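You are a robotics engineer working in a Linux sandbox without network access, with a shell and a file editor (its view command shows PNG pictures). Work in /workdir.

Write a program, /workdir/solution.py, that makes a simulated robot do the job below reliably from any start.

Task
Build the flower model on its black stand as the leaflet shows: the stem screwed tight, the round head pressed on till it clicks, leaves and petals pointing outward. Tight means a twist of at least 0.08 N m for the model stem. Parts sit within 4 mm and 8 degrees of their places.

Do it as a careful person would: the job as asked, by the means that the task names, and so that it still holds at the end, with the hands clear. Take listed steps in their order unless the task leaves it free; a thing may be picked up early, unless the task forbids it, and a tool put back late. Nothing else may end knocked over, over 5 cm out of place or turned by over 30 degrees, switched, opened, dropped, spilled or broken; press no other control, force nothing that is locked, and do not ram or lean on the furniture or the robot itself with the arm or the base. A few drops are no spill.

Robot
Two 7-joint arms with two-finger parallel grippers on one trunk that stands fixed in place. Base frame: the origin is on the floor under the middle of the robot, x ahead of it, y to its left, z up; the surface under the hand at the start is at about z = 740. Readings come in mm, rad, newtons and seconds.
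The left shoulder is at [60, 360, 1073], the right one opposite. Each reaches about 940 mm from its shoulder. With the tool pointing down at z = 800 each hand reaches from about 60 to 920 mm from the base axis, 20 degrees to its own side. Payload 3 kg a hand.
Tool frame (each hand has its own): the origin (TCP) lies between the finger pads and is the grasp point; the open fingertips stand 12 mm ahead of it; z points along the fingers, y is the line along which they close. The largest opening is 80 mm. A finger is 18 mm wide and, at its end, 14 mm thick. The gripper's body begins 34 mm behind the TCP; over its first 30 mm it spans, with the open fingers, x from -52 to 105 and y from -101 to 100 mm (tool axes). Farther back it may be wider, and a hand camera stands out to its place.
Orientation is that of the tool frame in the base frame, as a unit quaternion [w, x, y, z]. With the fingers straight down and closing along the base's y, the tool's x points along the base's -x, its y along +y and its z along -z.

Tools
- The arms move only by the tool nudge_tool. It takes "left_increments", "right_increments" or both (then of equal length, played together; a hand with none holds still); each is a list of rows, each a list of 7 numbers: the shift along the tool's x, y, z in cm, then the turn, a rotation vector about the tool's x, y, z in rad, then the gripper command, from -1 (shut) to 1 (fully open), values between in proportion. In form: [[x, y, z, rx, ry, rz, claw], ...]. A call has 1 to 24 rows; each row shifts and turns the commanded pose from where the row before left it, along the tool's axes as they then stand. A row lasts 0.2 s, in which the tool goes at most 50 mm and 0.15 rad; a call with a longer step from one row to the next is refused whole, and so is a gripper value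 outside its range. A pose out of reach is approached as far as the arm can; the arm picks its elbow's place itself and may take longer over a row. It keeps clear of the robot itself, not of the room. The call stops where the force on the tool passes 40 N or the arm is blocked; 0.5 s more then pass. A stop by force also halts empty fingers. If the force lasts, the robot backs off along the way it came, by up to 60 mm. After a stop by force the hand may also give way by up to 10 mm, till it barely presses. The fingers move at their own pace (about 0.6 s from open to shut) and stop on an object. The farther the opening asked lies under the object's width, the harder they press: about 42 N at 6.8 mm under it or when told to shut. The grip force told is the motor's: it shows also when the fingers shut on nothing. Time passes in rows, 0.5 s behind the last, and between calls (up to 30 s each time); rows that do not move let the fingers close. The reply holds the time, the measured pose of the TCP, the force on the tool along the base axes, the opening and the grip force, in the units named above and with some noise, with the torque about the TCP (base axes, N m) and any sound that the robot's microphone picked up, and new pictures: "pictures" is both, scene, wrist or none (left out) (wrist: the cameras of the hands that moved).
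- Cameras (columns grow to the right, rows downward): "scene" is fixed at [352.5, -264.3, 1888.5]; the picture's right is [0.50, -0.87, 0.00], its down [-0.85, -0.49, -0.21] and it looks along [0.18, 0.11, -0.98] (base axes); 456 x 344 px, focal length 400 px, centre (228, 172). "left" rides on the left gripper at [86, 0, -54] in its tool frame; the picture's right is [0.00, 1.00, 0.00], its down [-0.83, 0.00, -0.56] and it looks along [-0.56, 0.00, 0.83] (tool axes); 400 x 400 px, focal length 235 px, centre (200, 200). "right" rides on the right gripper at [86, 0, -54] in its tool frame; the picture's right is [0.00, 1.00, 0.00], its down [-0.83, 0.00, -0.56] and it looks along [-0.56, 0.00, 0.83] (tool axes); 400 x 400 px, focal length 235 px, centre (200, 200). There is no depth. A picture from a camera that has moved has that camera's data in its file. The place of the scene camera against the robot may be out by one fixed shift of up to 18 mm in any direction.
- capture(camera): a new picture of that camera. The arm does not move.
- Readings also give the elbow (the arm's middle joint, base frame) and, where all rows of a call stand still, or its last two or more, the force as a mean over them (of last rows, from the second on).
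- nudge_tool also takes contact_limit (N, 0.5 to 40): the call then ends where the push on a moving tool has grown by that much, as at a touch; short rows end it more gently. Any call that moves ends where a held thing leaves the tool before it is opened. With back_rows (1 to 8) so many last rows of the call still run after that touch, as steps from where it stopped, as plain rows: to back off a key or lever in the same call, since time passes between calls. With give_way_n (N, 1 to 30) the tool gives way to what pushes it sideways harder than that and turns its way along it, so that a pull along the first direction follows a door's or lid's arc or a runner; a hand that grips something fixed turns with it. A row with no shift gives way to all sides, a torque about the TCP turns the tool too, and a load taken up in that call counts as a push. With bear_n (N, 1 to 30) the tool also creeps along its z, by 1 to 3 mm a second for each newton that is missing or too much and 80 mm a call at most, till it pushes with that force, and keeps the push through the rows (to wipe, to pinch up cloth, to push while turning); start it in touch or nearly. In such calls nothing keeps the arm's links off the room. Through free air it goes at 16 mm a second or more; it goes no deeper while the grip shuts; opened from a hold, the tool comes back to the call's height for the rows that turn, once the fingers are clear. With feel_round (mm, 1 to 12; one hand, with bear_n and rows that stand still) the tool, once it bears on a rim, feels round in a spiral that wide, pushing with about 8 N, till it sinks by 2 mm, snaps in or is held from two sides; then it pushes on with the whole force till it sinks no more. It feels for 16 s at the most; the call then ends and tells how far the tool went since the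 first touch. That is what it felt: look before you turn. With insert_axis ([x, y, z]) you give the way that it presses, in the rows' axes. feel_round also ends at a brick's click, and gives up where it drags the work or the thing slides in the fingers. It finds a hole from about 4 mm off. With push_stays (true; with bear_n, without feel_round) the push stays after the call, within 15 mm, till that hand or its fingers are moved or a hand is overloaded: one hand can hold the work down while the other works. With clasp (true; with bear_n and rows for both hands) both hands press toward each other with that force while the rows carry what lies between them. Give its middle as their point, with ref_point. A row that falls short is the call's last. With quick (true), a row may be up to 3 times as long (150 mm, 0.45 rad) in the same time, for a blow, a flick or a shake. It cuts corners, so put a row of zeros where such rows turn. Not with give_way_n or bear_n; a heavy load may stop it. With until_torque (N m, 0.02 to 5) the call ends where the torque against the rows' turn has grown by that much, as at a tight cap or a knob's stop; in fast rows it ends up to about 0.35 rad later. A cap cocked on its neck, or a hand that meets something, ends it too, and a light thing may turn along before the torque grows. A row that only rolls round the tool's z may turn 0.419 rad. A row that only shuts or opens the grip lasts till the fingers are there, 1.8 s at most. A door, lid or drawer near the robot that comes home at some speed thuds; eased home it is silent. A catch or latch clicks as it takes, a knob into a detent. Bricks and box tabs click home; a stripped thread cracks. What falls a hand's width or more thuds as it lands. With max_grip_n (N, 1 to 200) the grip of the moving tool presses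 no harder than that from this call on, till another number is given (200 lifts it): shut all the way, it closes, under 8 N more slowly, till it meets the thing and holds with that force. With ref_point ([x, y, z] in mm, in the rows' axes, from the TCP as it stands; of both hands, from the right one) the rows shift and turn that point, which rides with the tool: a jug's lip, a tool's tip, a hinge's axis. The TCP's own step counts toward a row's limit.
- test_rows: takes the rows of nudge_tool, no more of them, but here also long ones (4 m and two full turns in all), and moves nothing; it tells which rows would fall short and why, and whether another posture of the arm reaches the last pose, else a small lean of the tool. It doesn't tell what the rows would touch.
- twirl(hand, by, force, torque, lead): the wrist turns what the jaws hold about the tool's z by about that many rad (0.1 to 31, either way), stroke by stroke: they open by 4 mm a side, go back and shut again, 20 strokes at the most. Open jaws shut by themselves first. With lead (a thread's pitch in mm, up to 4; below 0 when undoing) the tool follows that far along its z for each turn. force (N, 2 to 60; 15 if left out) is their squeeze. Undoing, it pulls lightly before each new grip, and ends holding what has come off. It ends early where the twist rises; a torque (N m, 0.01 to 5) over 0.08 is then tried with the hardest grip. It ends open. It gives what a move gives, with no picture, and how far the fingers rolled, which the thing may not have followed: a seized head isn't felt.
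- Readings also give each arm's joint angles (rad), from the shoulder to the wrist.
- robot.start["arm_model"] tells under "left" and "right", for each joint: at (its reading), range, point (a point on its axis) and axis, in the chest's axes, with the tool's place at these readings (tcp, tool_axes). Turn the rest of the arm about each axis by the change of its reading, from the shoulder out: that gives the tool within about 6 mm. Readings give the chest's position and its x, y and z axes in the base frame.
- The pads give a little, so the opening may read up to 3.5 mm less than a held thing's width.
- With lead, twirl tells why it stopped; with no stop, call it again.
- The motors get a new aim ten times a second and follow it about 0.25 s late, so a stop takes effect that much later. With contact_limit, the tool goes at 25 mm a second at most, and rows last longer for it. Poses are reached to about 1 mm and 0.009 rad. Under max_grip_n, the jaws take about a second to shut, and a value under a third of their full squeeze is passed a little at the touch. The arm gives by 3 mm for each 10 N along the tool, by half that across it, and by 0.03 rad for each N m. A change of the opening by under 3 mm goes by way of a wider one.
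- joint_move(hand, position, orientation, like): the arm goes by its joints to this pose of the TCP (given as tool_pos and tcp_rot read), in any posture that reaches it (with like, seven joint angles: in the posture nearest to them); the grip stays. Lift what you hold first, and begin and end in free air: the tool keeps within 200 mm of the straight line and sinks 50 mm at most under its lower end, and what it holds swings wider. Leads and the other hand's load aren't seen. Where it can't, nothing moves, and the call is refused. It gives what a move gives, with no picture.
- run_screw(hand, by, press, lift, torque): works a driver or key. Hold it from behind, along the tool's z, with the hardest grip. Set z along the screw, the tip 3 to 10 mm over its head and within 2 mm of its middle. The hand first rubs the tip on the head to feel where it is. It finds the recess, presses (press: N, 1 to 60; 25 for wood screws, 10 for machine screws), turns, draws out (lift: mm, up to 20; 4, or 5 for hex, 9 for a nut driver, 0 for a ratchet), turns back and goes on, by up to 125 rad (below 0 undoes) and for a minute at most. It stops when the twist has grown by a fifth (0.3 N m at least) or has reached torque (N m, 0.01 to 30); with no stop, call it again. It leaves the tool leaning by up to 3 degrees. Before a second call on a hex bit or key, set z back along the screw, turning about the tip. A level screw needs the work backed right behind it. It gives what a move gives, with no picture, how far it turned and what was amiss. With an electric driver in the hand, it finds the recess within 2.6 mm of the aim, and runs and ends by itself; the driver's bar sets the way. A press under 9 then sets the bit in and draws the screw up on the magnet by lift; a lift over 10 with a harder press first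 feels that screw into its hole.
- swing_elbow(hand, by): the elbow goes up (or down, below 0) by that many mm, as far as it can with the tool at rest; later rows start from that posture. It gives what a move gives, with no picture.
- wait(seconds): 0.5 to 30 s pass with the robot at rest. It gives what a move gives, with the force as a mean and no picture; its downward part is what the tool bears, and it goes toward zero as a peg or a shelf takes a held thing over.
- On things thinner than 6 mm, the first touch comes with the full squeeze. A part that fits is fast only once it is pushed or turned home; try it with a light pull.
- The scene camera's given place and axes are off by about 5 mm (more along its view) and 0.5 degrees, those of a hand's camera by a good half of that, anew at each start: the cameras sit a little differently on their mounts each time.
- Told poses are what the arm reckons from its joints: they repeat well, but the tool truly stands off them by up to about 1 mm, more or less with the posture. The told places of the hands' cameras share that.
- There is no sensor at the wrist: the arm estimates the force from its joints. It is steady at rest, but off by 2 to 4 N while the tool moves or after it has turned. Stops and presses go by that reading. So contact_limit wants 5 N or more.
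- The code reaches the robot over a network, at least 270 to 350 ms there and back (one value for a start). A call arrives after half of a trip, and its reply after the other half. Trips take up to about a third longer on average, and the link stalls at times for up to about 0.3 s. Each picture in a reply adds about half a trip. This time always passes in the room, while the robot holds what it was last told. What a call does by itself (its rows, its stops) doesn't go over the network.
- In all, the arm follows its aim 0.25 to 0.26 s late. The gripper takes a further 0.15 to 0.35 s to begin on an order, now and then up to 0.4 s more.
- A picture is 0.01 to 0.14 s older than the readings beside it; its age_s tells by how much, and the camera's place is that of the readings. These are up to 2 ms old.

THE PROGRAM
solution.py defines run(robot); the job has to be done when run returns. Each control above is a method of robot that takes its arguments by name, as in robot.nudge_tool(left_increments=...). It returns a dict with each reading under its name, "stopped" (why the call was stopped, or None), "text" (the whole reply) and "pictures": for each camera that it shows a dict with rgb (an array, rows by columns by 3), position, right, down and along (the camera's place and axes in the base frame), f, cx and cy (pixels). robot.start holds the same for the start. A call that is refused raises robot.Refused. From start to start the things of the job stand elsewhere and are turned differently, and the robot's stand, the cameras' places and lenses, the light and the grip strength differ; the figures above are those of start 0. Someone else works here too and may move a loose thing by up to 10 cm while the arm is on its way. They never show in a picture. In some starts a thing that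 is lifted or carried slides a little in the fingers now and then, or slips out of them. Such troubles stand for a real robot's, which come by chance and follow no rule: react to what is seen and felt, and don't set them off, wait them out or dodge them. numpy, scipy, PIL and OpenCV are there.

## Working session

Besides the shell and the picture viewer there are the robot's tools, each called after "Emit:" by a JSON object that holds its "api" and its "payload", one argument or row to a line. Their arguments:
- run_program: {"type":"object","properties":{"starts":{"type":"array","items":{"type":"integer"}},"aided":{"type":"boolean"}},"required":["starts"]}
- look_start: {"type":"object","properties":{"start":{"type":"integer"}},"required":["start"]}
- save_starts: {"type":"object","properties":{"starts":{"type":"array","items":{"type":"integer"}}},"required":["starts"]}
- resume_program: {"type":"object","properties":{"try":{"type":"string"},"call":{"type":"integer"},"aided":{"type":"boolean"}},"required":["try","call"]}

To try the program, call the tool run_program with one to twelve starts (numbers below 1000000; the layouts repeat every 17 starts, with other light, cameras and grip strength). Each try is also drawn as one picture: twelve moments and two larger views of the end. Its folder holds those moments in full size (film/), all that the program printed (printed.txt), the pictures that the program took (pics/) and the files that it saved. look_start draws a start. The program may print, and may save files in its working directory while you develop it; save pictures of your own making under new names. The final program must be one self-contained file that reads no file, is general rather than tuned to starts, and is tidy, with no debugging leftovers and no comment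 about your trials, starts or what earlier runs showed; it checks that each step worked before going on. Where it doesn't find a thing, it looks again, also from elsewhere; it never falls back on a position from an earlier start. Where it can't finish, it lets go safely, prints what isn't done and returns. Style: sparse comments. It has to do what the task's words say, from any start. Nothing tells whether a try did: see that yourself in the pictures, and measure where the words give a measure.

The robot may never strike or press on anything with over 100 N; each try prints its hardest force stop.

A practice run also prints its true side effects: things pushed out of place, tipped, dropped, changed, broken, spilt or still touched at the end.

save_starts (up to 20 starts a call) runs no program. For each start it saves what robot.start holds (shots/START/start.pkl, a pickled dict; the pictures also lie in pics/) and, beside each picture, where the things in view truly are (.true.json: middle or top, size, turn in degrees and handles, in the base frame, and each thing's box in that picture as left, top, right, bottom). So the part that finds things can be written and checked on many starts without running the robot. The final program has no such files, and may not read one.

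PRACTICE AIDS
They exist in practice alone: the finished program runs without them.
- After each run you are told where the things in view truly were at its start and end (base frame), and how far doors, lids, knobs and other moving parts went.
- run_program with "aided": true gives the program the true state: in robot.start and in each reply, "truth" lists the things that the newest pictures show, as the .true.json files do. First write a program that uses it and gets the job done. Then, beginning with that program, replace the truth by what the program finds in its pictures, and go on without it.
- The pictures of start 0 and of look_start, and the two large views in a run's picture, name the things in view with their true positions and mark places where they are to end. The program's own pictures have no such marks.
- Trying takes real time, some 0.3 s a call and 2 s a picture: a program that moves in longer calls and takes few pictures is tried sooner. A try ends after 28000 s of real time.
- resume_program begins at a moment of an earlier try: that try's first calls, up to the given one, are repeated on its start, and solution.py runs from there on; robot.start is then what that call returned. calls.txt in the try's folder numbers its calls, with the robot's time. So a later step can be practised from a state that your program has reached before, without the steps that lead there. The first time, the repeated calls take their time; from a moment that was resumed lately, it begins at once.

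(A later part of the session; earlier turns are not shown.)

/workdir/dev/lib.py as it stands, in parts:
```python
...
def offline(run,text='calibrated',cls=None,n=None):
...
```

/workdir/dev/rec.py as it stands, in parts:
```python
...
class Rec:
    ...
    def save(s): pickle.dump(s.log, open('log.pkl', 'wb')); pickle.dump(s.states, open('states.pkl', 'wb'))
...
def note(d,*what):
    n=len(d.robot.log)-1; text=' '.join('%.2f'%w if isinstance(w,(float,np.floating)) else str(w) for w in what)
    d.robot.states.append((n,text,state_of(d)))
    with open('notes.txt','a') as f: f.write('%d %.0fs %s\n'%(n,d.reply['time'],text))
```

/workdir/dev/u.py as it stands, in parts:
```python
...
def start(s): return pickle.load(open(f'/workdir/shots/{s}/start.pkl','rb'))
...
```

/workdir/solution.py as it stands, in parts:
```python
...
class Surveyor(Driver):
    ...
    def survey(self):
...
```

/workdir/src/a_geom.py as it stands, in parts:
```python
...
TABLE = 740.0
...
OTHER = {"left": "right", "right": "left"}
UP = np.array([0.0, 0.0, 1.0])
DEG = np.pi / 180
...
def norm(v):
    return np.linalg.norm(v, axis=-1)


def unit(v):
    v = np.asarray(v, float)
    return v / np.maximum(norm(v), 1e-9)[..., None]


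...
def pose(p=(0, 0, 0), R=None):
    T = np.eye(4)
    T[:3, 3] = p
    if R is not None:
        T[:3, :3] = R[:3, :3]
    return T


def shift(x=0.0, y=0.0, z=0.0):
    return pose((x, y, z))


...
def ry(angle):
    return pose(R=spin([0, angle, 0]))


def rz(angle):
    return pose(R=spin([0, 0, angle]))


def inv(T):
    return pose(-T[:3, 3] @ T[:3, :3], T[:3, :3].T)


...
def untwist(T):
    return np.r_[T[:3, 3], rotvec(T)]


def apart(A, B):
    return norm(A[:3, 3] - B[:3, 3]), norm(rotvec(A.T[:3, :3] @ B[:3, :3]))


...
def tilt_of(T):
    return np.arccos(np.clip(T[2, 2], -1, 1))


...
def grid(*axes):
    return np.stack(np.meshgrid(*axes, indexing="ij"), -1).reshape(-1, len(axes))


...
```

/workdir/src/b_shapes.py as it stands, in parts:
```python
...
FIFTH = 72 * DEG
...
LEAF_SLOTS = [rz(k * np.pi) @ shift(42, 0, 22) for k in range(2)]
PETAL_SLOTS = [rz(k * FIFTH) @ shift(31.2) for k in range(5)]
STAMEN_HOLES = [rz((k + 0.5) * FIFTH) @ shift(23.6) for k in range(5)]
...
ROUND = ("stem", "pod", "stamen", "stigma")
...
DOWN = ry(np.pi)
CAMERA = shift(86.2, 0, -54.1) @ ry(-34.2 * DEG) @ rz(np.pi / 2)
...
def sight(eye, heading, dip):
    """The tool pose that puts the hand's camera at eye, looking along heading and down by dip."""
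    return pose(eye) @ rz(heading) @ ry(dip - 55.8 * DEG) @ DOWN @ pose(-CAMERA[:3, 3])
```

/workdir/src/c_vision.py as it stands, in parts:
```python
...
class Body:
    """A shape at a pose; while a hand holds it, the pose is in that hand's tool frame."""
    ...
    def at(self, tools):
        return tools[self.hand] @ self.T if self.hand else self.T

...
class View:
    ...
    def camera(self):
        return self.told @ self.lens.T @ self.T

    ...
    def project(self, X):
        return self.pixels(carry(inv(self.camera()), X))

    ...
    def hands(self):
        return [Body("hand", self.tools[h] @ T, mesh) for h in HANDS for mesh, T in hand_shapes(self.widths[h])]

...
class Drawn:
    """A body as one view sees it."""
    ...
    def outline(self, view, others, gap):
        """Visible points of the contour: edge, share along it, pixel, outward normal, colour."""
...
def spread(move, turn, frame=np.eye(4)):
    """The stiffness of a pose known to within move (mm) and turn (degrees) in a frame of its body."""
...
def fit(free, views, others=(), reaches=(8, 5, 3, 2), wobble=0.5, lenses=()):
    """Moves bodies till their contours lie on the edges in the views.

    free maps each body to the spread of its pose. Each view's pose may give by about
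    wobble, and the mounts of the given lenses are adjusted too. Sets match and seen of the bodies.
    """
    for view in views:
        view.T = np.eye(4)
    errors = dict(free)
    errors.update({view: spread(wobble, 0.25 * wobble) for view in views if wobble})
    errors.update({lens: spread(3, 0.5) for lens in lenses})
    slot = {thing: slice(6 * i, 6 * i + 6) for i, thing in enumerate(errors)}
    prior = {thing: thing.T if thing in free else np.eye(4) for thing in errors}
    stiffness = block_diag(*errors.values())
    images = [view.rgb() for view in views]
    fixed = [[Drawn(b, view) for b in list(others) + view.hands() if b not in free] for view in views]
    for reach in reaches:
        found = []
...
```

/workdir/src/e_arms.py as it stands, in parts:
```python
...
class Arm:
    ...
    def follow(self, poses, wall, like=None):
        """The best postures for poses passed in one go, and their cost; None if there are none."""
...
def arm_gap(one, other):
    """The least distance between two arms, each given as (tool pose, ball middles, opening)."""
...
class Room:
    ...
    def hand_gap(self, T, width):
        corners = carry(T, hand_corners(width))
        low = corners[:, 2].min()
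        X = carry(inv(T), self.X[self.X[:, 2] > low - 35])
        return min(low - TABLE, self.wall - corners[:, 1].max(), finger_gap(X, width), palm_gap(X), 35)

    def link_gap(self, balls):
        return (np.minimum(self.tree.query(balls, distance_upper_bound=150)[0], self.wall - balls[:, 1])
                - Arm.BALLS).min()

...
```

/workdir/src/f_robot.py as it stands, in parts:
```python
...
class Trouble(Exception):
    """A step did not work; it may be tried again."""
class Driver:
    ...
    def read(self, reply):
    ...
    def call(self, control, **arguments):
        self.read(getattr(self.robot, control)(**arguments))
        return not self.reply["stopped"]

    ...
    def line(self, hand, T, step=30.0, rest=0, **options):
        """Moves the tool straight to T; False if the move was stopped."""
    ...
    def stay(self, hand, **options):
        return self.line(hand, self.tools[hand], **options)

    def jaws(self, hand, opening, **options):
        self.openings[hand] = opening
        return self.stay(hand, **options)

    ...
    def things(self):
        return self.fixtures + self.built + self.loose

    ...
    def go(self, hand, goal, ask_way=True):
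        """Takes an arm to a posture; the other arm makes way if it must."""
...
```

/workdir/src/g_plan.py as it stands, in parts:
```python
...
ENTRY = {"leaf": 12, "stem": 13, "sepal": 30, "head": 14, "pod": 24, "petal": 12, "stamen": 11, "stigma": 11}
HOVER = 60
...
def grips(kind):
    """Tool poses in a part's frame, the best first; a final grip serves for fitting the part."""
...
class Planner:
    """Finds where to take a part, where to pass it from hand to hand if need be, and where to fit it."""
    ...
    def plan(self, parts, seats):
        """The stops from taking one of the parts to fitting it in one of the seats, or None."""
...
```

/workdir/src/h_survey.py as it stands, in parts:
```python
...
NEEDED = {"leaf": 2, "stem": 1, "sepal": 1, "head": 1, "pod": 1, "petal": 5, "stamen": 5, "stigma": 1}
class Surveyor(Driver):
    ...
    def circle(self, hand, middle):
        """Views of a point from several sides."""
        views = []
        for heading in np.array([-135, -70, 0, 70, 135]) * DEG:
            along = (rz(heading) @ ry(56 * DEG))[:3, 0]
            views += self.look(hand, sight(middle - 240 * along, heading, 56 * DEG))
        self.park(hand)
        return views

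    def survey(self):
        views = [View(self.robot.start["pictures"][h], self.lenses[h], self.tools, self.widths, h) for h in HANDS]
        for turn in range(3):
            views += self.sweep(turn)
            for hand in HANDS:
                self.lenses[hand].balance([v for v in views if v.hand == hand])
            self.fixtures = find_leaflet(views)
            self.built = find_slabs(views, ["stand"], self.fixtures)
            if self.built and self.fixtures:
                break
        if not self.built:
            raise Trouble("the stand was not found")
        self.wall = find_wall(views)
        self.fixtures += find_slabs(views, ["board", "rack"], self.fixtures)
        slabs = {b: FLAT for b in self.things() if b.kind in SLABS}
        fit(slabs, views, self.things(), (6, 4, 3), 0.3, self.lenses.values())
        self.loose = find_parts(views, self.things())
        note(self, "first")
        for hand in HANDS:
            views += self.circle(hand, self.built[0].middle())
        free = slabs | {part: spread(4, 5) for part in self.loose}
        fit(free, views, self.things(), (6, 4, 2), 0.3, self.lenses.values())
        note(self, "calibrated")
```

View /workdir/tmp/a.png

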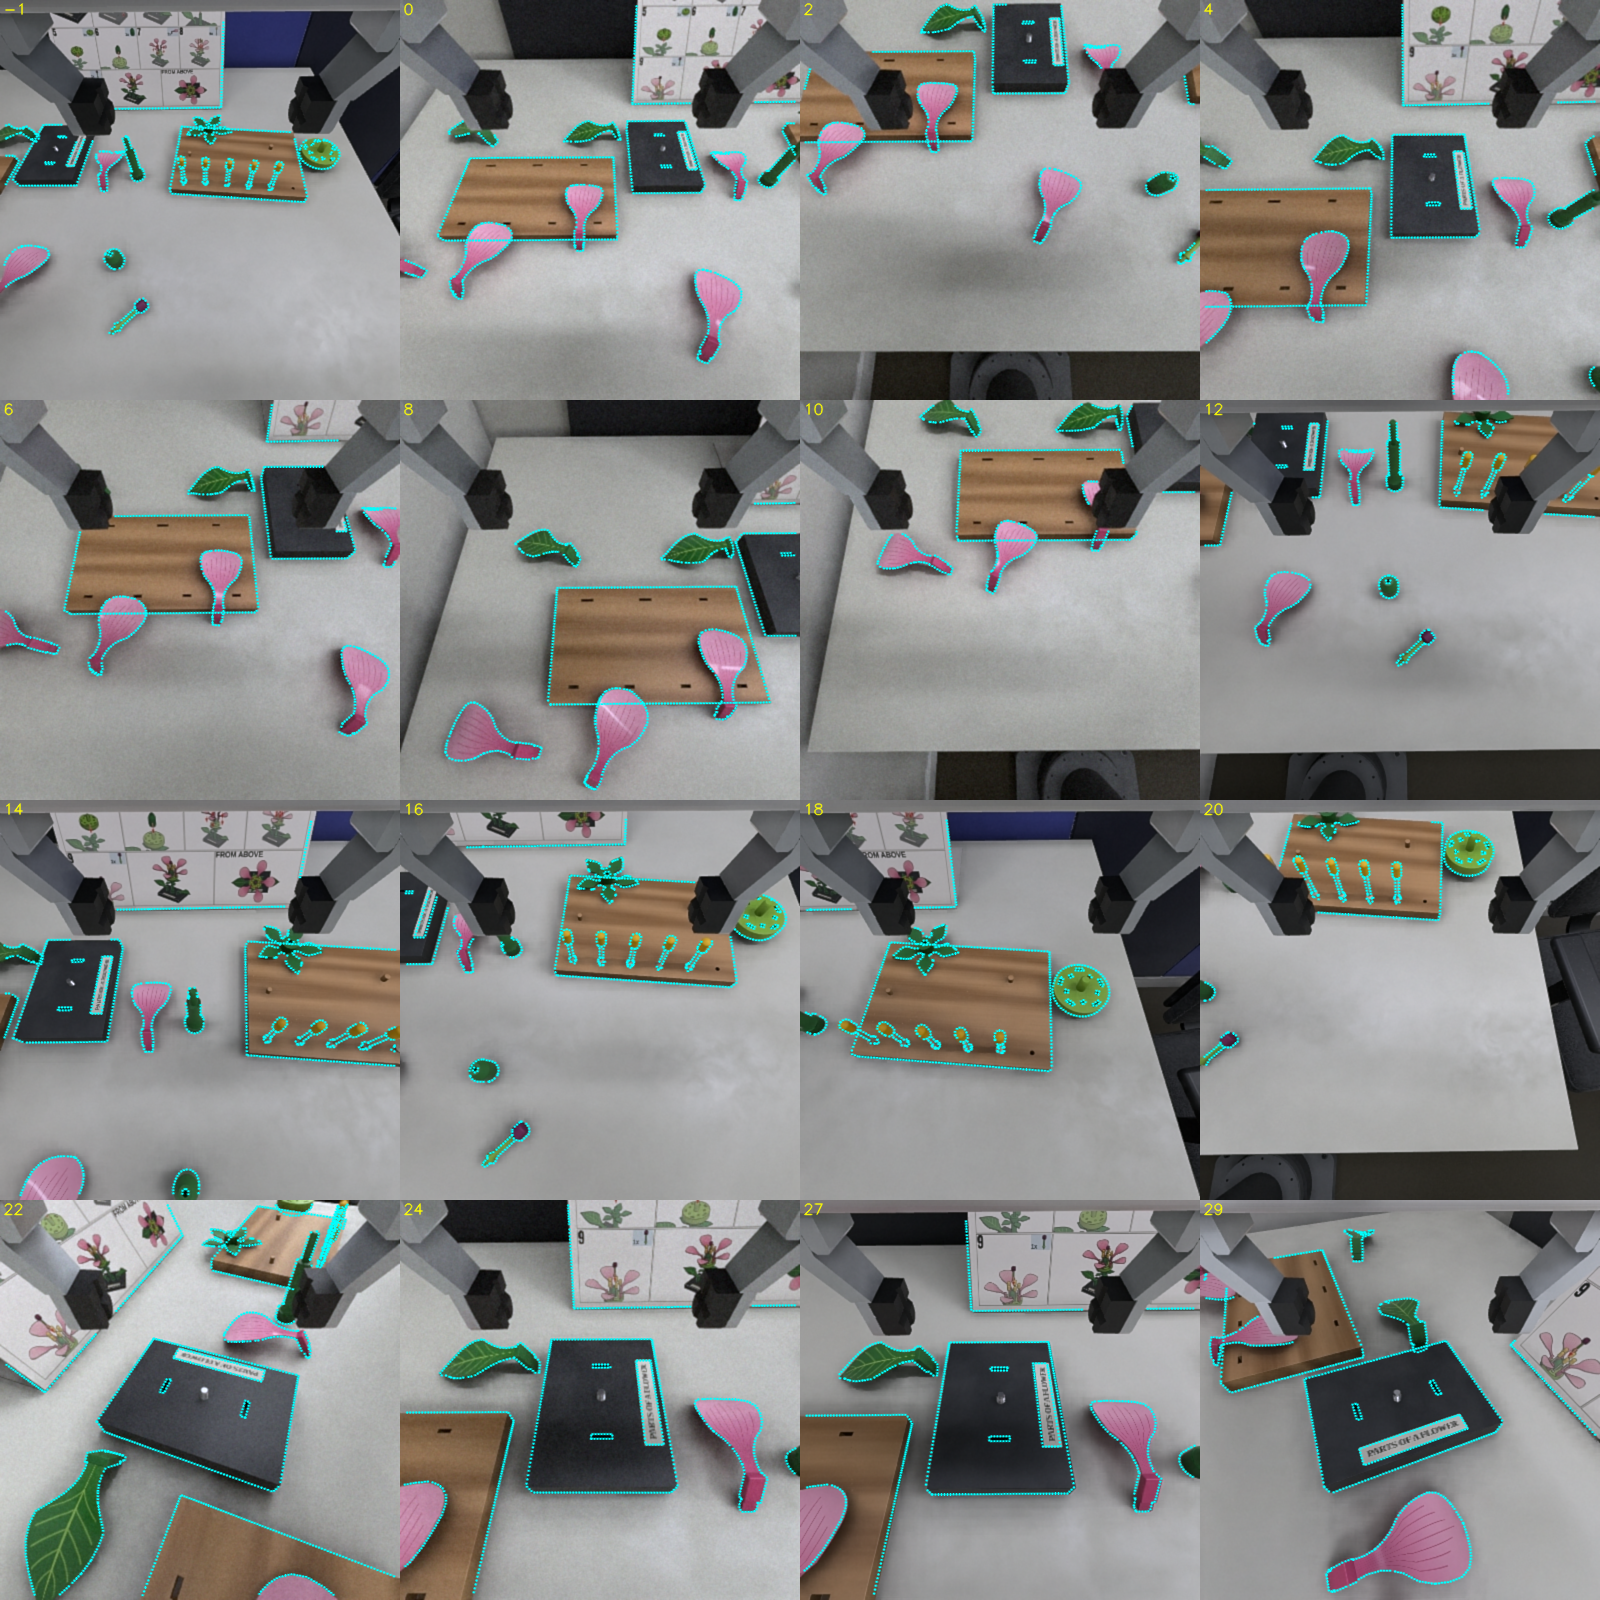

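```bash
cd /workdir && python3 - <<'E'
p='src/c_vision.py'; s=open(p).read()
s=s.replace("errors.update({view: spread(wobble, 0.25 * wobble) for view in views if wobble})","errors.update({view: spread(w, w / 4) for view, w in zip(views, np.broadcast_to(wobble, len(views))) if w})")
open(p,'w').write(s)
p='src/h_survey.py'; s=open(p).read()
s=s.replace('''            views += self.circle(hand, self.built[0].middle())
''','''            handy = np.array([500, self.arms[hand].shoulder[1] / 2 - 80, TABLE])
            nearest = min((b.middle() for b in self.built + self.loose), key=lambda X: norm(X - handy))
            views += self.circle(hand, (handy + nearest) / 2)
''').replace("[-135, -70, 0, 70, 135]","[-135, -75, 75, 135]")
open(p,'w').write(s)
E
cat > src/i_build.py <<'E'
# ---------------------------------------------------------------- building

STEPS = [  # part, what it goes on, its seats there
    ("leaf", "stand", LEAF_SLOTS),
    ("stem", "stand", [shift(z=22)]),
    ("sepal", "stem", [shift(z=78) @ rz(FIFTH / 2)]),
    ("head", "stem", [shift(z=125)]),
    ("pod", "head", [shift()]),
    ("petal", "head", PETAL_SLOTS),
    ("stamen", "head", STAMEN_HOLES),
    ("stigma", "pod", [shift(z=40)]),
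]


class Builder(Surveyor):
    def member(self, kind):
        return next(b for b in self.built if b.kind == kind)

    def must(self, hand, T, **options):
        if not self.line(hand, T, **options):
            raise Trouble(f"the {hand} hand was stopped: {self.reply['stopped']}")

    def holding(self, hand, grip):
        if not -4.5 < self.widths[hand] - grip.width < 3:
            raise Trouble(f"the {hand} hand does not hold the part")

    def take(self, stop):
        hand, part, grip = stop.hand, stop.what, stop.grip
        hold, views = inv(part.T) @ stop.T, []
        self.go(hand, stop.q)
        for back in (20, 0):
            views.append(self.view(hand))
            was = part.T
            fit({part: spread(2, 2, hold)}, views, self.things(), (9, 5, 3, 2), 0.1)
            note(self, "look", part.match, part.seen, untwist(inv(was @ hold) @ part.T @ hold) * [1, 1, 1, 57, 57, 57])
            if part.match < 0.5:
                raise Trouble(f"the {part.kind} is not where it was")
            self.openings[hand] = grip.width + 10
            self.must(hand, part.T @ hold @ shift(z=-back), step=20)
        note(self, "at grip", untwist(inv(part.T @ hold) @ self.tools[hand]) * [1, 1, 1, 57, 57, 57])
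        self.jaws(hand, 0, max_grip_n=200)
        note(self, "shut", self.widths[hand], self.reply[hand + "_grip_force"], self.forces[hand])
        self.holding(hand, grip)
        self.loose.remove(part)
        self.held[hand] = Body(part.kind, inv(grip.T), hand=hand)
        self.must(hand, shift(z=50) @ self.tools[hand], step=10)
        self.holding(hand, grip)

    def hand_over(self, given, taken):
        giver, taker = given.hand, taken.hand
        part, hold = self.held[giver], given.grip.T @ inv(given.T) @ taken.T
        self.go(giver, given.q)
        self.go(taker, taken.q, False)
        views = [self.view(giver)]
        for back in (20, 0):
            views.append(self.view(taker))
            fit({part: spread(2, 4, inv(part.T))}, views, (), (9, 5, 3, 2), [1.5, 0.1, 0.1][:len(views)])
            note(self, "pass look", part.match, part.seen, untwist(part.T @ given.grip.T) * [1, 1, 1, 57, 57, 57])
            self.openings[taker] = taken.grip.width + 10
            self.must(taker, part.at(self.tools) @ hold @ shift(z=-back), step=20)
        self.jaws(taker, 0, max_grip_n=200)
        note(self, "pass shut", self.widths, self.forces)
        self.holding(taker, taken.grip)
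        self.jaws(giver, given.grip.width + 10)
        self.held = {taker: Body(part.kind, inv(taken.grip.T), hand=taker)}
        self.must(giver, self.tools[giver] @ shift(z=-HOVER))
        self.jaws(giver, 80)
        self.holding(taker, taken.grip)

    def watch(self, stop, base, place):
        """Puts the free hand where its camera sees the seat from another side."""
        hand, free = stop.hand, OTHER[stop.hand]
        part, room, middle = self.held[hand], self.room(), place[:3, 3] + 10 * UP
        T = shift(z=ENTRY[part.kind] + 4) @ stop.T
        ray = unit(middle - (T @ CAMERA)[:3, 3])
        passed = self.arms[hand].follow([self.tools[hand], stop.T, stop.T @ shift(z=-45)], self.wall, self.joints[hand])
        limbs = [self.limb(hand, q) for q in passed[0]]

        def worth(q):
            limb = self.limb(free, q)
            if min(room.hand_gap(limb[0], 80), room.link_gap(limb[1]), *[arm_gap(limb, l) - 15 for l in limbs]) < 25:
                return 0
            view = View(self.robot.start["pictures"][free], self.lenses[free], {hand: T, free: limb[0]}, self.widths, free)
            drawn = [Drawn(b, view) for b in [part] + self.built + view.hands()]
            shown = []
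            for d in (drawn[0], drawn[1 + self.built.index(base)]):
                uv = d.outline(view, [o for o in drawn if o is not d], 3)[2]
                shown.append(np.exp(-norm(uv - view.project(middle)) / 40).sum())
            return norm(np.cross(ray, unit(middle - view.camera()[:3, 3]))) * np.sqrt(np.tanh(np.divide(shown, 15)).prod())

        options = [(1.25 * worth(self.joints[free]), self.joints[free])]
        for heading, dip, far in grid(np.arange(-150, 151, 30) * DEG, [28 * DEG, 42 * DEG], [230, 290]):
            eye = middle - far * (rz(heading) @ ry(dip))[:3, 0]
            found = self.arms[free].follow([sight(eye, heading, dip + 4 * DEG)], self.wall)
            if found:
                options.append((worth(found[0][0]) - 0.08 * found[1], found[0][0]))
        value, q = max(options, key=lambda o: o[0])
        note(self, "watch", value, options[0][0])
        self.go(free, q, False)

    def mount(self, stop, base, seat):
        hand = stop.hand
        part, entry = self.held[hand], ENTRY[self.held[hand].kind]
        seat = inv(base.T) @ stop.T @ inv(stop.grip.T)

        def aim(height):
            return base.T @ seat @ shift(z=height) @ inv(part.T)

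        def off():
            return untwist(inv(base.T @ seat) @ part.at(self.tools)) * [1, 1, 1, 57, 57, 57]

        def measure():
            views = [self.view(hand), self.view(OTHER[hand])]
            was = base.T
            fit({part: spread(1.5, 4, inv(part.T)), base: spread(2, [0.3, 0.3, 2])}, views, self.things(), (8, 5, 3, 2), [0, 1.5])
            for b in self.built:
                b.T = b.T if b is base else base.T @ inv(was) @ b.T
            note(self, "measure", list(np.ravel(list(part.tally.values())).tolist()), list(np.ravel(list(base.tally.values())).tolist()), "off", off(), "grip", untwist(part.T @ stop.grip.T) * [1, 1, 1, 57, 57, 57])

        self.go(hand, stop.q)
        self.watch(stop, base, base.T @ seat)
        for height in (entry + 5, entry + 1.5):
            self.holding(hand, stop.grip)
            measure()
            self.must(hand, aim(height), step=20)
            note(self, "moved", off())
        axis = (-part.T[:3, 2]).tolist()
        self.line(hand, aim(-1), step=3, contact_limit=6)
        note(self, "down", off(), self.forces[hand], self.reply["text"][-300:] if DEBUG else "")
        for force in FORCES[part.kind]:
            self.stay(hand, rest=7, bear_n=force, insert_axis=axis)
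            note(self, "bear", force, off(), self.forces[hand], brief(self.reply))
        measure()
        if part.kind == "stem":
            for _ in range(3):
                self.call("twirl", hand=hand, by=20, force=25, torque=0.12, lead=2)
                note(self, "twirl", off(), self.reply["text"])
                if "twist" in self.reply["text"]:
                    break
        else:
            self.line(hand, shift(z=FORCES[part.kind][-1] * 0.3 + 1) @ self.tools[hand], rest=3)
            note(self, "pull", off(), self.forces[hand], brief(self.reply))
            self.stay(hand, rest=7, bear_n=FORCES[part.kind][-1], insert_axis=axis)
        self.jaws(hand, stop.grip.width + 7)
        del self.held[hand]
        placed = Body(part.kind, base.T @ seat)
        if part.kind in ROUND + ("head",):
            placed.T = pose(placed.T[:3, 3], base.T)
        self.built.append(placed)
        self.must(hand, self.tools[hand] @ shift(z=-45), step=15)
        self.jaws(hand, 80)
        views, was, b0 = [self.view(hand), self.view(OTHER[hand])], inv(base.T) @ placed.T, base.T
        fit({placed: spread(3, 4), base: spread(2, [0.3, 0.3, 2])}, views, self.things(), (8, 5, 3, 2), [0, 1.5])
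        note(self, "placed", placed.match, base.match, untwist(inv(base.T @ was) @ placed.T) * [1, 1, 1, 57, 57, 57], "base", untwist(inv(b0) @ base.T) * [1, 1, 1, 57, 57, 57])

    def build(self):
        for kind, on, seats in STEPS:
            while True:
                base = self.member(on)
                free = [base.T @ seat for seat in seats
                        if not any(b.kind == kind and apart(b.T, base.T @ seat)[0] < 14 for b in self.built)]
                if not free:
                    break
                stops = Planner(self, kind).plan([b for b in self.loose if b.kind == kind], free)
                if not stops:
                    raise Trouble("no plan")
                note(self, "PLAN", kind, [(s.hand, round(float(s.cost), 1), round(tilt_of(s.T @ DOWN) / DEG)) for s in stops])
                self.take(stops[0])
                for given, taken in zip(stops[1:-1:2], stops[2:-1:2]):
                    self.hand_over(given, taken)
                self.mount(stops[-1], base, free[stops[-1].what])


E
cat >> dev/rec.py <<'E'
DEBUG=False
FORCES={k:(6,12) for k in NEEDED}; FORCES['head']=(6,12,20,28); FORCES['stem']=FORCES['sepal']=(5,)
def brief(r):
    return ' / '.join(l for l in r['text'].split('\n') if not l.startswith(('left_','right_','time','chest')))[:300]
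E
cat > tmp/a.py <<'E'
import sys; sys.path.insert(0,'dev')
from lib import *
def dry(run):
    d=offline(run,cls=Builder); out=[]
    for kind,on,seats in STEPS:
        free=[d.member(on).T@s for s in seats]
        while free:
            t=time.time(); st=Planner(d,kind).plan([b for b in d.loose if b.kind==kind],free)
            if not st: out.append('%s NO PLAN %.0fs'%(kind,time.time()-t)); d.built.append(Body(kind,free.pop())); continue
            out.append('%s %s %.0fs'%(kind,','.join('%s%.1f/%d'%(s.hand[0],s.cost,tilt_of(s.T@DOWN)/DEG) for s in st),time.time()-t))
            d.loose.remove(st[0].what); d.built.append(Body(kind,free.pop(st[-1].what)))
    print(run,' | '.join(out))
if __name__=='__main__':
    print({k:len(grips(k)) for k in NEEDED})
    for r in sys.argv[1:]: dry(r)
E
cp tmp/a.py dev/dry.py; python3 dev/dry.py 006_start19
```

```text
{'leaf': 33, 'stem': 14, 'sepal': 4, 'head': 6, 'pod': 17, 'petal': 39, 'stamen': 14, 'stigma': 16}
006_start19 leaf l0.2/2,l0.6/29 0s | leaf NO PLAN 0s | stem r0.0/0,r1.7/0 0s | sepal NO PLAN 0s | head r0.2/19,r0.1/19 0s | pod l0.2/20,l0.1/20 0s | petal r0.2/17,r0.2/19 0s | petal l0.5/27,l0.6/0 1s | petal r0.2/2,r0.6/75,l1.0/74,l0.9/90,r0.8/90,r0.6/0 16s | petal NO PLAN 8s | petal NO PLAN 8s | stamen r0.2/20,r0.1/19 1s | stamen r0.1/20,r0.1/19 0s | stamen r0.1/19,r0.2/20 0s | stamen r0.1/20,r0.5/19 0s | stamen r0.1/20,r0.5/19 0s | stigma l1.6/0,l0.2/53,r0.2/52,r0.1/19 2s
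```

```bash
cd /workdir && cat > tmp/run_dev.py <<'E'
def run(robot):
    robot=Rec(robot); d=Builder(robot)
    try: d.survey(); d.build()
    except Exception: print(traceback.format_exc()[-700:])
    robot.save()
E
(cat src/*.py dev/rec.py tmp/run_dev.py) > solution.py; python3 -c "import solution"
```

```text
(no output)
```

Emit:
{"api": "run_program", "payload": {
  "starts": [32,20]
}}

```text
start 32: the program ran to its end; ended at 586 s after 312 calls; force stops 0; side effects: flower petal1 is still touched; picture: runs/007_start32/film.png
truly, at the start (base frame, mm): model stand middle [592.0, -58.0, 757.0], turned 6.0 degrees; model leaf middle [454.0, 157.0, 743.0], turned -67.0 degrees; model leaf middle [596.0, 408.0, 743.0], turned 137.0 degrees; sepal ring middle [726.0, -319.0, 759.0], turned -103.0 degrees; seed pod middle [686.0, -466.0, 778.0], turned -17.0 degrees; model petal middle [754.0, 346.0, 744.0], turned 106.0 degrees; model petal middle [773.0, 209.0, 744.0], turned 26.0 degrees; model petal middle [748.0, 67.0, 744.0], turned -77.0 degrees; model petal middle [774.0, -121.0, 744.0], turned -16.0 degrees; model petal middle [392.0, -110.0, 744.0], turned 71.0 degrees; model stamen middle [537.0, -286.0, 787.0], turned -87.0 degrees; model stamen middle [539.0, -329.0, 787.0], turned -87.0 degrees; model stamen middle [542.0, -373.0, 787.0], turned -87.0 degrees; model stamen middle [544.0, -417.0, 787.0], turned -87.0 degrees; model stamen middle [546.0, -461.0, 787.0], turned -87.0 degrees; model stigma middle [379.0, -436.0, 748.0], turned 7.0 degrees
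truly, at the end (base frame, mm): model stand middle [592.0, -58.0, 757.0], turned 6.0 degrees; model leaf middle [500.0, -69.0, 777.0], turned -174.0 degrees; model leaf middle [684.0, -48.0, 777.0], turned 6.0 degrees; sepal ring middle [590.0, -54.0, 850.0], turned -67.0 degrees; seed pod middle [592.0, -58.0, 909.0], turned 34.0 degrees; model petal middle [536.0, -108.0, 911.0], turned -138.0 degrees; model petal middle [545.0, -191.0, 1094.0], turned -127.0 degrees; model petal middle [622.0, -127.0, 911.0], turned -66.0 degrees; model petal middle [774.0, -121.0, 744.0], turned -16.0 degrees; model petal middle [608.0, 15.0, 911.0], turned 78.0 degrees; model stamen middle [537.0, -286.0, 787.0], turned -87.0 degrees; model stamen middle [539.0, -329.0, 787.0], turned -87.0 degrees; model stamen middle [542.0, -373.0, 787.0], turned -87.0 degrees; model stamen middle [544.0, -417.0, 787.0], turned -87.0 degrees; model stamen middle [546.0, -461.0, 787.0], turned -87.0 degrees; model stigma middle [379.0, -436.0, 748.0], turned 7.0 degrees
   STOP 53 stopped in row 4 (left hand): the force on the tool changed by as much as was asked; the commanded pose now lies on the row's line, as far along as th
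   STOP 106 stopped in row 6 (right hand): the force on the tool changed by as much as was asked; the commanded pose now lies on the row's line, as far along as t
   STOP 110 the twist at the wrist rose to the torque asked for
   STOP 159 stopped in row 3 (right hand): the force on the tool changed by as much as was asked; the commanded pose now lies on the row's line, as far along as t
   SOUND 161 heard snap
   STOP 188 stopped in row 9 (right hand): the force on the tool changed by as much as was asked; the commanded pose now lies on the row's line, as far along as t
   STOP 216 stopped in row 5 (right hand): the force on the tool changed by as much as was asked; the commanded pose now lies on the row's line, as far along as t
REFUSED 307 joint_move it found no way there; nothing moved
REFUSED 308 joint_move it found no way there; nothing moved
REFUSED 309 joint_move it found no way there; nothing moved
REFUSED 310 joint_move it found no way there; nothing moved
REFUSED 312 joint_move it found no way there; nothing moved
Traceback (most recent call last):
  File "solution.py", line 1450, in run
    try: d.survey(); d.build()
                     ~~~~~~~^^
  File "solution.py", line 1412, in build
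    self.hand_over(given, taken)
    ~~~~~~~~~~~~~~^^^^^^^^^^^^^^
  File "solution.py", line 1294, in hand_over
    self.go(giver, given.q)
    ~~~~~~~^^^^^^^^^^^^^^^^
  File "solution.py", line 1025, in go
    self.go(hand, goal, False)
    ~~~~~~~^^^^^^^^^^^^^^^^^^^
  File "solution.py", line 1023, in go
    raise Trouble(f"the {hand} arm finds no way")
<run_path>.Trouble: the right arm finds no way

start 20: the program ran to its end; ended at 464 s after 238 calls; force stops 1, the hardest at 40 N; side effects: flower ovary is still touched; picture: runs/007_start20/film.png
truly, at the start (base frame, mm): model stand middle [608.0, -135.0, 757.0], turned -97.0 degrees; model leaf middle [740.0, 335.0, 743.0], turned -178.0 degrees; model leaf middle [680.0, 71.0, 743.0], turned -84.0 degrees; sepal ring middle [751.0, -347.0, 750.0], turned 137.0 degrees; seed pod middle [662.0, -560.0, 760.0], turned -133.0 degrees; model petal middle [622.0, 395.0, 744.0], turned -126.0 degrees; model petal middle [817.0, 166.0, 744.0], turned -163.0 degrees; model petal middle [463.0, 164.0, 753.0], turned 5.0 degrees; model petal middle [436.0, -126.0, 744.0], turned 46.0 degrees; model petal middle [440.0, 19.0, 744.0], turned -176.0 degrees; model stamen middle [530.0, -280.0, 787.0], turned -90.0 degrees; model stamen middle [530.0, -324.0, 787.0], turned -90.0 degrees; model stamen middle [530.0, -368.0, 787.0], turned -90.0 degrees; model stamen middle [530.0, -412.0, 787.0], turned -90.0 degrees; model stamen middle [530.0, -456.0, 787.0], turned -90.0 degrees; model stigma middle [457.0, -245.0, 748.0], turned 14.0 degrees
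truly, at the end (base frame, mm): model stand middle [607.0, -135.0, 757.0], turned -97.0 degrees; model leaf middle [619.0, -43.0, 777.0], turned 83.0 degrees; model leaf middle [596.0, -227.0, 777.0], turned -97.0 degrees; sepal ring middle [612.0, -133.0, 850.0], turned -164.0 degrees; seed pod middle [438.0, -183.0, 753.0], turned 36.0 degrees; model petal middle [817.0, 166.0, 744.0], turned -163.0 degrees; model petal middle [598.0, -212.0, 786.0], turned -99.0 degrees; model petal middle [436.0, -126.0, 744.0], turned 46.0 degrees; model stamen middle [530.0, -280.0, 787.0], turned -90.0 degrees; model stamen middle [530.0, -324.0, 787.0], turned -90.0 degrees; model stamen middle [530.0, -368.0, 787.0], turned -90.0 degrees; model stamen middle [530.0, -412.0, 787.0], turned -90.0 degrees; model stamen middle [530.0, -456.0, 787.0], turned -90.0 degrees; model stigma middle [337.0, -277.0, 748.0], turned -30.0 degrees; model stem middle [607.0, -135.0, 818.0], turned -69.0 degrees; flower head middle [693.0, -105.0, 767.0], turned -92.0 degrees
   STOP 110 stopped in row 5 (right hand): the force on the tool changed by as much as was asked; the commanded pose now lies on the row's line, as far along as t
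   STOP 115 the twist at the wrist rose to the torque asked for
   STOP 136 stopped in row 11 (right hand): the force on the tool changed by as much as was asked; the commanded pose now lies on the row's line, as far along as 
   STOP 162 stopped in row 3 (right hand): the force on the tool changed by as much as was asked; the commanded pose now lies on the row's line, as far along as t
   STOP 238 stopped in row 1 (right hand): the force on the tool passed its limit at 40 N (the readings are from after the stop); the commanded pose is now the me
 recent call last):
  File "solution.py", line 1450, in run
    try: d.survey(); d.build()
                     ~~~~~~~^^
  File "solution.py", line 1410, in build
    self.take(stops[0])
    ~~~~~~~~~^^^^^^^^^^
  File "solution.py", line 1281, in take
    self.must(hand, part.T @ hold @ shift(z=-back), step=20)
    ~~~~~~~~~^^^^^^^^^^^^^^^^^^^^^^^^^^^^^^^^^^^^^^^^^^^^^^^
  File "solution.py", line 1263, in must
    raise Trouble(f"the {hand} hand was stopped: {self.reply['stopped']}")
<run_path>.Trouble: the right hand was stopped: stopped in row 1 (right hand): the force on the tool passed its limit at 40 N (the readings are from after the stop); the commanded pose is now the measured one
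```

```bash
cd /workdir; grep -v '^left_\|^right_\|^chest\|^time' runs/007_start32/notes.txt | sed 's/  */ /g; s/\[ /[/g' | cut -c1-260 | head -150
```

```text
20 26s first
38 89s calibrated
38 89s PLAN leaf [('left', 0.1, 18), ('left', 0.1, 10)]
40 98s look 0.99 182 [-1.84 0.3 0.86 0.51 0.09 0.11]
42 100s look 0.97 394 [0.18 0.07 -0.55 0.17 -0.09 -0.03]
43 101s at grip [0.16 0.36 -0.05 0.09 0.26 -0.29]
44 102s shut 19.40 27.90 [2.3 -1.5 0.8]
46 108s watch 1.04 1.04
48 108s measure [131, 142, 2, 9] [662, 685, 150, 150] off [-0.71 0.18 57.67 -0.09 3.67 -0.07] grip [-1.05 0.27 -0.56 -0. 3.58 0.16]
49 111s moved [-0.32 -0.16 17.42 0.29 -0.04 -0.11]
51 111s measure [133, 142, 24, 30] [652, 688, 112, 112] off [-0.02 -0.62 17.11 0.29 0.05 -0.23] grip [-0.93 0.31 -0.71 0.15 3.67 0.21]
52 113s moved [0.61 0.7 12.92 -0.07 -0.38 -0.28]
53 114s down [0.68 0.69 9.41 -0.32 -0.03 0.04] [-1.9 1.1 0.9] 
54 116s bear 6 [1.35 -0.04 5.91 -0.22 -0.15 0.05] [-1.8 -1.3 -0.4] left joints allow a turn about the tool's z of: [1.745, -4.887]
55 119s bear 12 [1.01 0.1 0.01 -0.22 -0.26 0.05] [-8.1 3. 13.1] left joints allow a turn about the tool's z of: [1.745, -4.887]
57 119s measure [92, 106, 27, 27] [568, 632, 88, 88] off [0.82 0.24 0.05 0.1 -0.43 0.19] grip [-0.87 0.26 -0.77 -0.08 3.5 0.08]
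58 122s pull [0.86 0.03 0.04 0.11 -0.32 0.19] [-4.1 0.3 2.1] left joints allow a turn about the tool's z of: [1.745, -4.887]
64 130s placed 0.97 0.97 [0.62 0.12 0.66 -0.01 4.58 0.11] base [-0.06 -0.01 -0.44 -0.09 -0.02 -0.03]
64 130s PLAN leaf [('left', 0.1, 8), ('left', 0.2, 20)]
66 134s look 0.97 259 [-1.13 -0.42 0.32 0.08 -0.15 -0.13]
68 136s look 0.98 585 [0.1 0.01 -0.01 -0.26 0.3 0.06]
69 138s at grip [-0.41 -0.05 -0.04 0.1 -0.19 -0.01]
70 139s shut 19.40 28.00 [-2.6 -0.1 -1.7]
72 143s watch 0.88 0.88
74 143s measure [334, 340, 11, 15] [171, 172, 150, 151] off [-0.28 -0.5 57.14 -0.13 0.04 0.23] grip [0.39 0.23 -0.2 -0.21 -0.36 -0.29]
75 146s moved [0.04 -0.21 17.35 -0.11 0.04 0.11]
77 146s measure [332, 339, 11, 14] [219, 219, 126, 127] off [-0.01 0.16 16.38 0.08 0.14 -0.16] grip [0.39 0.23 -0.19 -0.23 -0.34 -0.3 ]
78 148s moved [0.21 0.68 14.08 0.16 0.25 0.08]
79 150s down [0.31 -0.01 -0.61 -0.23 -0.2 0.13] [-0.2 0.4 2.9] 
80 153s bear 6 [0.36 0.03 -0.61 -0.12 -0.32 0.15] [-0.6 0.7 5.9] left joints allow a turn about the tool's z of: [1.92, -4.887]
81 155s bear 12 [0.35 -0.07 -0.71 -0.12 -0.32 0.15] [-2.5 2.2 11.6] left joints allow a turn about the tool's z of: [1.92, -4.887]
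83 155s measure [335, 342, 3, 4] [236, 237, 107, 107] off [0.33 -0.41 -0.43 0.1 -0.35 0.39] grip [0.35 0.26 -0.07 -0.02 -0.23 -0.25]
84 158s pull [0.14 -0.33 -0.43 -0.01 -0.35 0.37] [0.3 0. 4.5] left joints allow a turn about the tool's z of: [1.92, -4.887]
90 166s placed 0.96 1.00 [0.51 -0.19 -0.33 0.27 3.81 0.09] base [0.13 0.01 0.1 0.12 0.14 -0.01]
90 166s PLAN stem [('right', 0.0, 0), ('right', 0.0, 0)]
92 170s look 0.93 133 [-0.56 0.88 -0.09 -0.01 0.75 -0.62]
94 172s look 0.96 325 [-0.12 -0.35 0.36 0.06 -0.2 -2.62]
95 174s at grip [-0.18 0.08 0.27 -0.34 0.22 -0.32]
96 175s shut 17.20 27.70 [-0.8 -1. 1.9]
99 184s watch 0.97 0.97
101 184s measure [194, 198, 5, 5] [424, 426, 95, 96] off [-1.33 -1.03 59.28 -0.56 0.05 0.33] grip [-0.38 -0.08 0.03 0.68 0.14 -0.54]
102 187s moved [1.77 0.49 17.69 0.1 -0.04 0.33]
104 187s measure [196, 199, 27, 27] [529, 530, 83, 83] off [1.1 -0.29 17.41 0.02 0.05 -1.65] grip [-0.58 -0.06 0.15 0.68 0.26 1.44]
105 189s moved [-0.13 0.26 14.7 -0.14 0.02 -0.12]
106 191s down [0.21 -0.2 4.7 -0.14 0.02 -0.12] [0.3 -1.1 0.5] 
107 193s bear 5 [0.3 -0.18 4.7 -0.14 0.02 -0.12] [-1.1 -1.7 4.6] right joints allow a turn about the tool's z of: [3.491, -3.316]
109 193s measure [197, 199, 31, 36] [558, 562, 83, 83] off [-0.26 -0.12 4.19 0.01 0.75 -1.72] grip [-0.76 -0.05 0.28 0.64 0.96 2.93]
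110 265s twirl [-0.83 2.19 0.12 1.31 2.07 -118.27] time: 264.9
fingers rolled: 18.012
strokes: 8
stopped: the twist at the wrist rose to the torque asked for
115 270s placed 0.91 1.00 [0.33 -0.18 -0.48 0.56 0.46 -0.93] base [-0.42 -0.25 0.34 0.28 0.05 0.03]
115 270s PLAN sepal [('right', 0.1, 20), ('right', 0.0, 1)]
117 274s look 0.98 400 [0.24 0.46 0.06 0.21 -0.31 0.12]
119 276s look 0.98 827 [-0.09 -0.01 -0.12 0.01 0.07 -0.03]
120 278s at grip [-0.62 -0.11 -0.35 -0.05 -0.08 -0.23]
121 280s shut 24.80 28.10 [-2.2 0.5 -1.3]
123 284s watch 0.94 0.21
126 287s measure [379, 384, 85, 124] [54, 57, 79, 91] off [2.12 0.91 73.43 2.74 -0.84 -1.35] grip [-1.44 -0.33 0.36 -1.3 -2.3 1.06]
127 289s moved [0.42 0.37 35.36 0.17 -0.01 0.05]
129 289s measure [348, 362, 100, 124] [35, 35, 70, 76] off [0.49 0.5 34.77 0.27 0.15 0.3 ] grip [-1.42 -0.35 0.35 -1.31 -2.32 1.07]
130 291s moved [-0.75 0.45 31.48 -0.18 0.16 0.21]
131 294s down [0.23 0.17 0.07 -0.18 0.27 -0.27] [-1.7 1.5 2.6] 
132 297s bear 5 [0.42 0.22 0.07 -0.08 0.15 -0.2 ] [-2.4 0.4 4. ] right joints allow a turn about the tool's z of: [3.491, -3.316]
134 297s measure [268, 276, 94, 104] [47, 47, 44, 54] off [0.38 -0.38 -0.01 -0.15 0.25 -0.41] grip [-1.47 -0.38 0.31 -1.35 -1.8 1.31]
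135 300s pull [0.31 -0.35 -0.01 -0.26 0.25 -0.48] [-0.9 1.2 -0.8] right joints allow a turn about the tool's z of: [3.491, -3.316]
141 307s placed 0.94 0.91 [-0.63 -1.09 1.23 -0.21 0.2 -0.51] base [-0.06 0.98 -1.36 0.04 0.08 -0.02]
141 307s PLAN head [('right', 0.0, 0), ('right', 0.0, 0)]
144 312s look 0.98 372 [0.04 1.11 -0.36 0.28 0.78 0.02]
146 314s look 0.98 761 [-0.3 0.1 0.22 -0. -0.14 -0. ]
147 316s at grip [-0.11 -0.33 -1.16 0.03 0.18 0.21]
148 317s shut 13.70 28.00 [0. 2.6 -2. ]
151 324s watch 0.53 0.00
154 326s measure [351, 377, 119, 132] [12, 14, 34, 38] off [1.22 0.4 58.56 0.19 0.17 0.41] grip [-0.33 -0.14 0.43 0.07 -0.04 -0.23]
155 329s moved [-0.14 0.18 19.06 -0.17 -0.12 -0.09]
157 329s measure [351, 377, 123, 129] [15, 18, 31, 33] off [-0.76 -1.12 20.56 -0.15 0.01 -0.12] grip [-0.3 -0.17 0.42 -0.04 0.01 -0.27]
158 331s moved [-0.38 0.7 15.46 -0.26 -0.03 -0.12]
159 333s down [0.03 -0.06 13.56 -0.3 0.07 -0.12] [-1.6 -1.9 -2. ] 
160 335s bear 6 [0.04 0.08 4.56 -0.41 0.02 -0.12] [-2.8 -3.3 0.9] right joints allow a turn about the tool's z of: [3.142, -3.665]
161 337s bear 12 [0.17 -0.08 2.26 -0.21 -0.14 -0.12] [-4.7 -3.9 12.1] right joints allow a turn about the tool's z of: [3.142, -3.665] / heard: snap
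162 340s bear 20 [0.43 0.02 2.16 -0.12 -0.35 -0.12] [-7.5 -5.9 19.4] right joints allow a turn about the tool's z of: [3.142, -3.665]
163 342s bear 28 [1.27 1.1 -0.54 0.08 -0.51 -0.22] [-7.6 -5.9 27.4] right joints allow a turn about the tool's z of: [3.142, -3.665]
165 342s measure [369, 395, 117, 123] [13, 15, 27, 30] off [-0.28 -0.22 3.33 -1.17 0.69 -0.22] grip [0.82 -0.15 -2.39 -0.28 1.73 -0.41]
166 345s pull [-0.52 -0.17 3.23 -1.02 0.89 0.03] [-0.5 -0.7 8.9] right joints allow a turn about the tool's z of: [3.142, -3.665]
172 354s placed 0.96 0.98 [-0.52 -0.38 2.72 -0.68 0.45 -0.32] base [-0.2 -0.43 1.04 0.01 -0. 0.03]
172 354s PLAN pod [('right', 0.0, 1), ('right', 0.0, 1)]
175 359s look 0.76 86 [-1.44 0.37 1.94 0.45 1.37 -0.22]
177 362s look 0.71 240 [0.58 0.11 -1.13 -0.02 -1.28 1.57]
178 364s at grip [-0.69 -0.21 -0.67 0.01 0.28 -0.36]
179 365s shut 26.40 28.00 [-3.1 1.9 -0.2]
181 369s watch 1.05 1.05
183 369s measure [138, 149, 37, 46] [346, 346, 157, 163] off [-1.04 -0.09 70.31 -0.59 -1.03 1.27] grip [1.25 -0.11 -1.38 0.7 -0.95 -1.12]
184 372s moved [-0.75 -0.15 28.83 -0.11 -0.24 -0.27]
186 372s measure [137, 154, 32, 42] [355, 355, 149, 156] off [-1.11 0.16 28.88 0.16 0.01 1.26] grip [1.17 -0.09 -1.3 0.52 -0.56 -2.59]
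187 374s moved [-0.02 0.12 25.99 0.16 0.02 -0.04]
188 376s down [0.19 0.02 0.29 0.16 0.02 -0.04] [-0.6 0.9 0.2] 
189 379s bear 6 [0.28 -0.07 0.19 0.17 -0.14 -0.04] [-0.8 2.1 5.3] right joints allow a turn about the tool's z of: [3.491, -3.491]
190 381s bear 12 [0.27 -0.38 0.09 -0.06 -0.24 -0.04] [-2.9 0.8 10.7] right joints allow a turn about the tool's z of: [3.491, -3.491]
192 381s measure [113, 120, 23, 23] [307, 313, 106, 110] off [0.41 -0.5 0.07 -0.03 -0.6 -2.06] grip [0.63 -0.19 -1.1 0.43 -0.43 -0.45]
193 384s pull [0.48 -0.27 0.17 0.19 -0.33 -2.06] [-1. 0.6 3.6] right joints allow a turn about the tool's z of: [3.491, -3.491]
199 393s placed 0.86 0.99 [0.39 0.5 0.05 1.42 -0.24 -2.16] base [-0.35 -0.27 0.09 0.18 0.03 0.17]
199 393s PLAN petal [('right', 0.3, 28), ('right', 0.0, 9)]
202 398s look 0.94 218 [-1.65 -0.6 1.42 -0.19 -0.22 -0.06]
204 400s look 0.91 472 [0.06 0.22 -0.37 0.06 -0. 0.01]
205 401s at grip [-0.09 -0.47 -0.05 -0.25 -0.15 -0.19]
206 403s shut 13.40 27.40 [-0.3 0.8 -0.9]
209 408s watch 1.16 1.16
211 408s measure [145, 156, 108, 132] [400, 403, 135, 138] off [-2.86 -0.04 58.64 0.51 1.05 0.58] grip [0.82 -0.29 -2.14 -0.4 1.12 -0.57]
212 411s moved [-0.76 -0.02 17.86 -0.34 0.14 0.24]
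214 411s measure [106, 118, 94, 103] [468, 491, 120, 125] off [-1.8 0. 17.16 -0.49 -0.02 -0.14] grip [2. -0.16 -2.25 -0.18 1.04 -0.21]
215 413s moved [0.35 0. 13.6 -0.06 -0.22 -0.18]
216 415s down [-0.49 -0.43 0.08 0. -0.13 -0.08] [-0.5 -0.7 1.5] 
217 417s bear 6 [-0.44 -0.62 -0.02 0. -0.13 -0.08] [-1.9 -1. 6.6] right joints allow a turn about the tool's z of: [3.491, -3.316]
218 420s bear 12 [-0.4 -0.69 -0.02 0.09 -0.2 -0.07] [-3.7 -1.7 10.5] right joints allow a turn about the tool's z of: [3.491, -3.316]
220 420s measure [62, 69, 77, 82] [490, 553, 74, 78] off [-0.25 -0.02 0.56 0.39 -0.57 0.18] grip [2.27 -0.12 -2.11 -0.53 0.52 -0.3 ]
221 422s pull [-0.4 0.03 0.66 0.3 -0.5 0.17] [-0.7 0.7 3.6] right joints allow a turn about the tool's z of: [3.491, -3.316]
227 430s placed 0.88 0.99 [0.01 -0.19 1.18 -0. 3.04 0.05] base [-0.5 -0.13 -0.05 -0.21 0.1 0.12]
227 430s PLAN petal [('left', 0.2, 18), ('left', 0.3, 21)]
229 433s look 0.91 270 [-1.65 -0.29 1.03 -0.23 0.03 -0.43]
231 435s look 0.82 651 [-0.16 -0.1 -0.45 -0.29 0.13 0.17]
232 436s at grip [0.31 0.38 -0.24 -0.29 -0.13 -0.09]
233 438s shut 13.40 27.90 [-2.4 -0.6 -0.2]
237 450s watch 0.84 0.00
240 454s measure [348, 407, 110, 138] [23, 26, 121, 133] off [1.4 1.09 58.04 0.06 -0.63 -0.35] grip [-0.09 0.28 -0.73 -0.05 0.1 0.01]
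241 456s moved [-0.92 0.63 17.15 -0.15 0.3 0.04]
243 456s measure [338, 408, 90, 110] [63, 68, 108, 119] off [-1.42 -0.05 17.08 -0.08 -0. 0.19] grip [-0.04 0.28 -0.83 -0.04 0.11 0. ]
244 458s moved [1.26 -0.49 13.26 -0.08 -0. 0.19]
245 460s down [-0.26 -0.3 -0.13 0.12 0.06 -0.14] [-0.1 -0.1 -0.6] 
246 462s bear 6 [-0.22 -0.13 -0.23 0.02 0.1 -0.15] [-1.9 1.3 5.7] left joints allow a turn about the tool's z of: [5.411, -1.047]
247 465s bear 12 [-0.23 0.33 -0.44 0.1 0.06 -0.03] [-4.1 1.9 11.5] left joints allow a turn about the tool's z of: [5.411, -1.047]
249 465s measure [316, 410, 84, 99] [78, 92, 70, 86] off [-0.78 -0.08 -0.42 -0.55 0.14 -0.67] grip [0.01 0.21 -1.09 -0.58 -0.01 -0.23]
250 468s pull [-0.99 -0.16 -0.42 -0.53 0.14 -0.77] [-2.3 1.1 3.8] left joints allow a turn about the tool's z of: [5.411, -1.047]
256 475s placed 0.93 0.92 [0.15 0.07 -0.33 -0.59 4.83 0.05] base [0.26 0.3 -0.12 0.25 0.16 -0.34]
256 475s PLAN petal [('right', 2.7, 43), ('right', 0.2, 4)]
259 487s look 0.95 221 [-1.08 -0.79 0.7 -0.59 0.09 -0.16]
261 488s look 0.87 419 [-0.71 0.12 0.05 -0. 0.2 0.05]
262 490s at grip [-0.46 -0.33 -0.04 0.13 0.03 -0.11]
263 492s shut 13.20 27.80 [-2.2 3.1 0.7]
266 502s watch 0.60 0.00
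269 506s measure [124, 134, 36, 37] [255, 292, 94, 98] off [-0.85 0.04 58.68 -0.02 -0.78 -0.07] grip [0.62 -0.16 -1.18 -0.02 -0.08 -0.01]
270 508s moved [0.21 -0.4 17.08 0.34 -0.27 -0.08]
272 508s measure [114, 120, 23, 26] [287, 328, 90, 94] off [-1.01 -0.47 17.66 0.4 -1.17 0.44] grip [2.15 -0.32 -1.51 -0.29 -0.76 -0.45]
273 510s moved [-0.65 0.24 13.62 -0.37 0.23 0.57]
274 512s down [0.12 0.08 0.31 0.37 0.06 -0.55] [-0.2 0.3 3.4] 
275 514s bear 6 [0.29 0.16 0.31 0.44 -0.03 -0.45] [0.2 1.1 4.1] right joints allow a turn about the tool's z of: [0.698, -5.76]
276 517s bear 12 [0.37 0.34 0.21 0.44 -0.03 -0.45] [-1.8 0.2 11.6] right joints allow a turn about the tool's z of: [0.698, -5.76]
278 517s measure [86, 92, 9, 11] [322, 363, 79, 86] off [0.56 0.46 -0.26 0.53 -0.92 -0.47] grip [1.92 -0.29 -1.04 -0.38 -1.51 -0.52]
279 520s pull [0.4 0.56 -0.16 0.37 -0.89 -0.46] [-1. 0.7 4.9] right joints allow a turn about the tool's z of: [0.698, -5.76]
285 528s placed 0.94 0.98 [0.66 0.13 0.05 0.43 3.63 0.13] base [-0.25 0.27 0.05 0.05 0.12 0.06]
285 528s PLAN petal [('left', 0.1, 2), ('left', 0.5, 70), ('right', 1.0, 70), ('right', 1.1, 90), ('left', 0.8, 90), ('left', 0.3, 1)]
```

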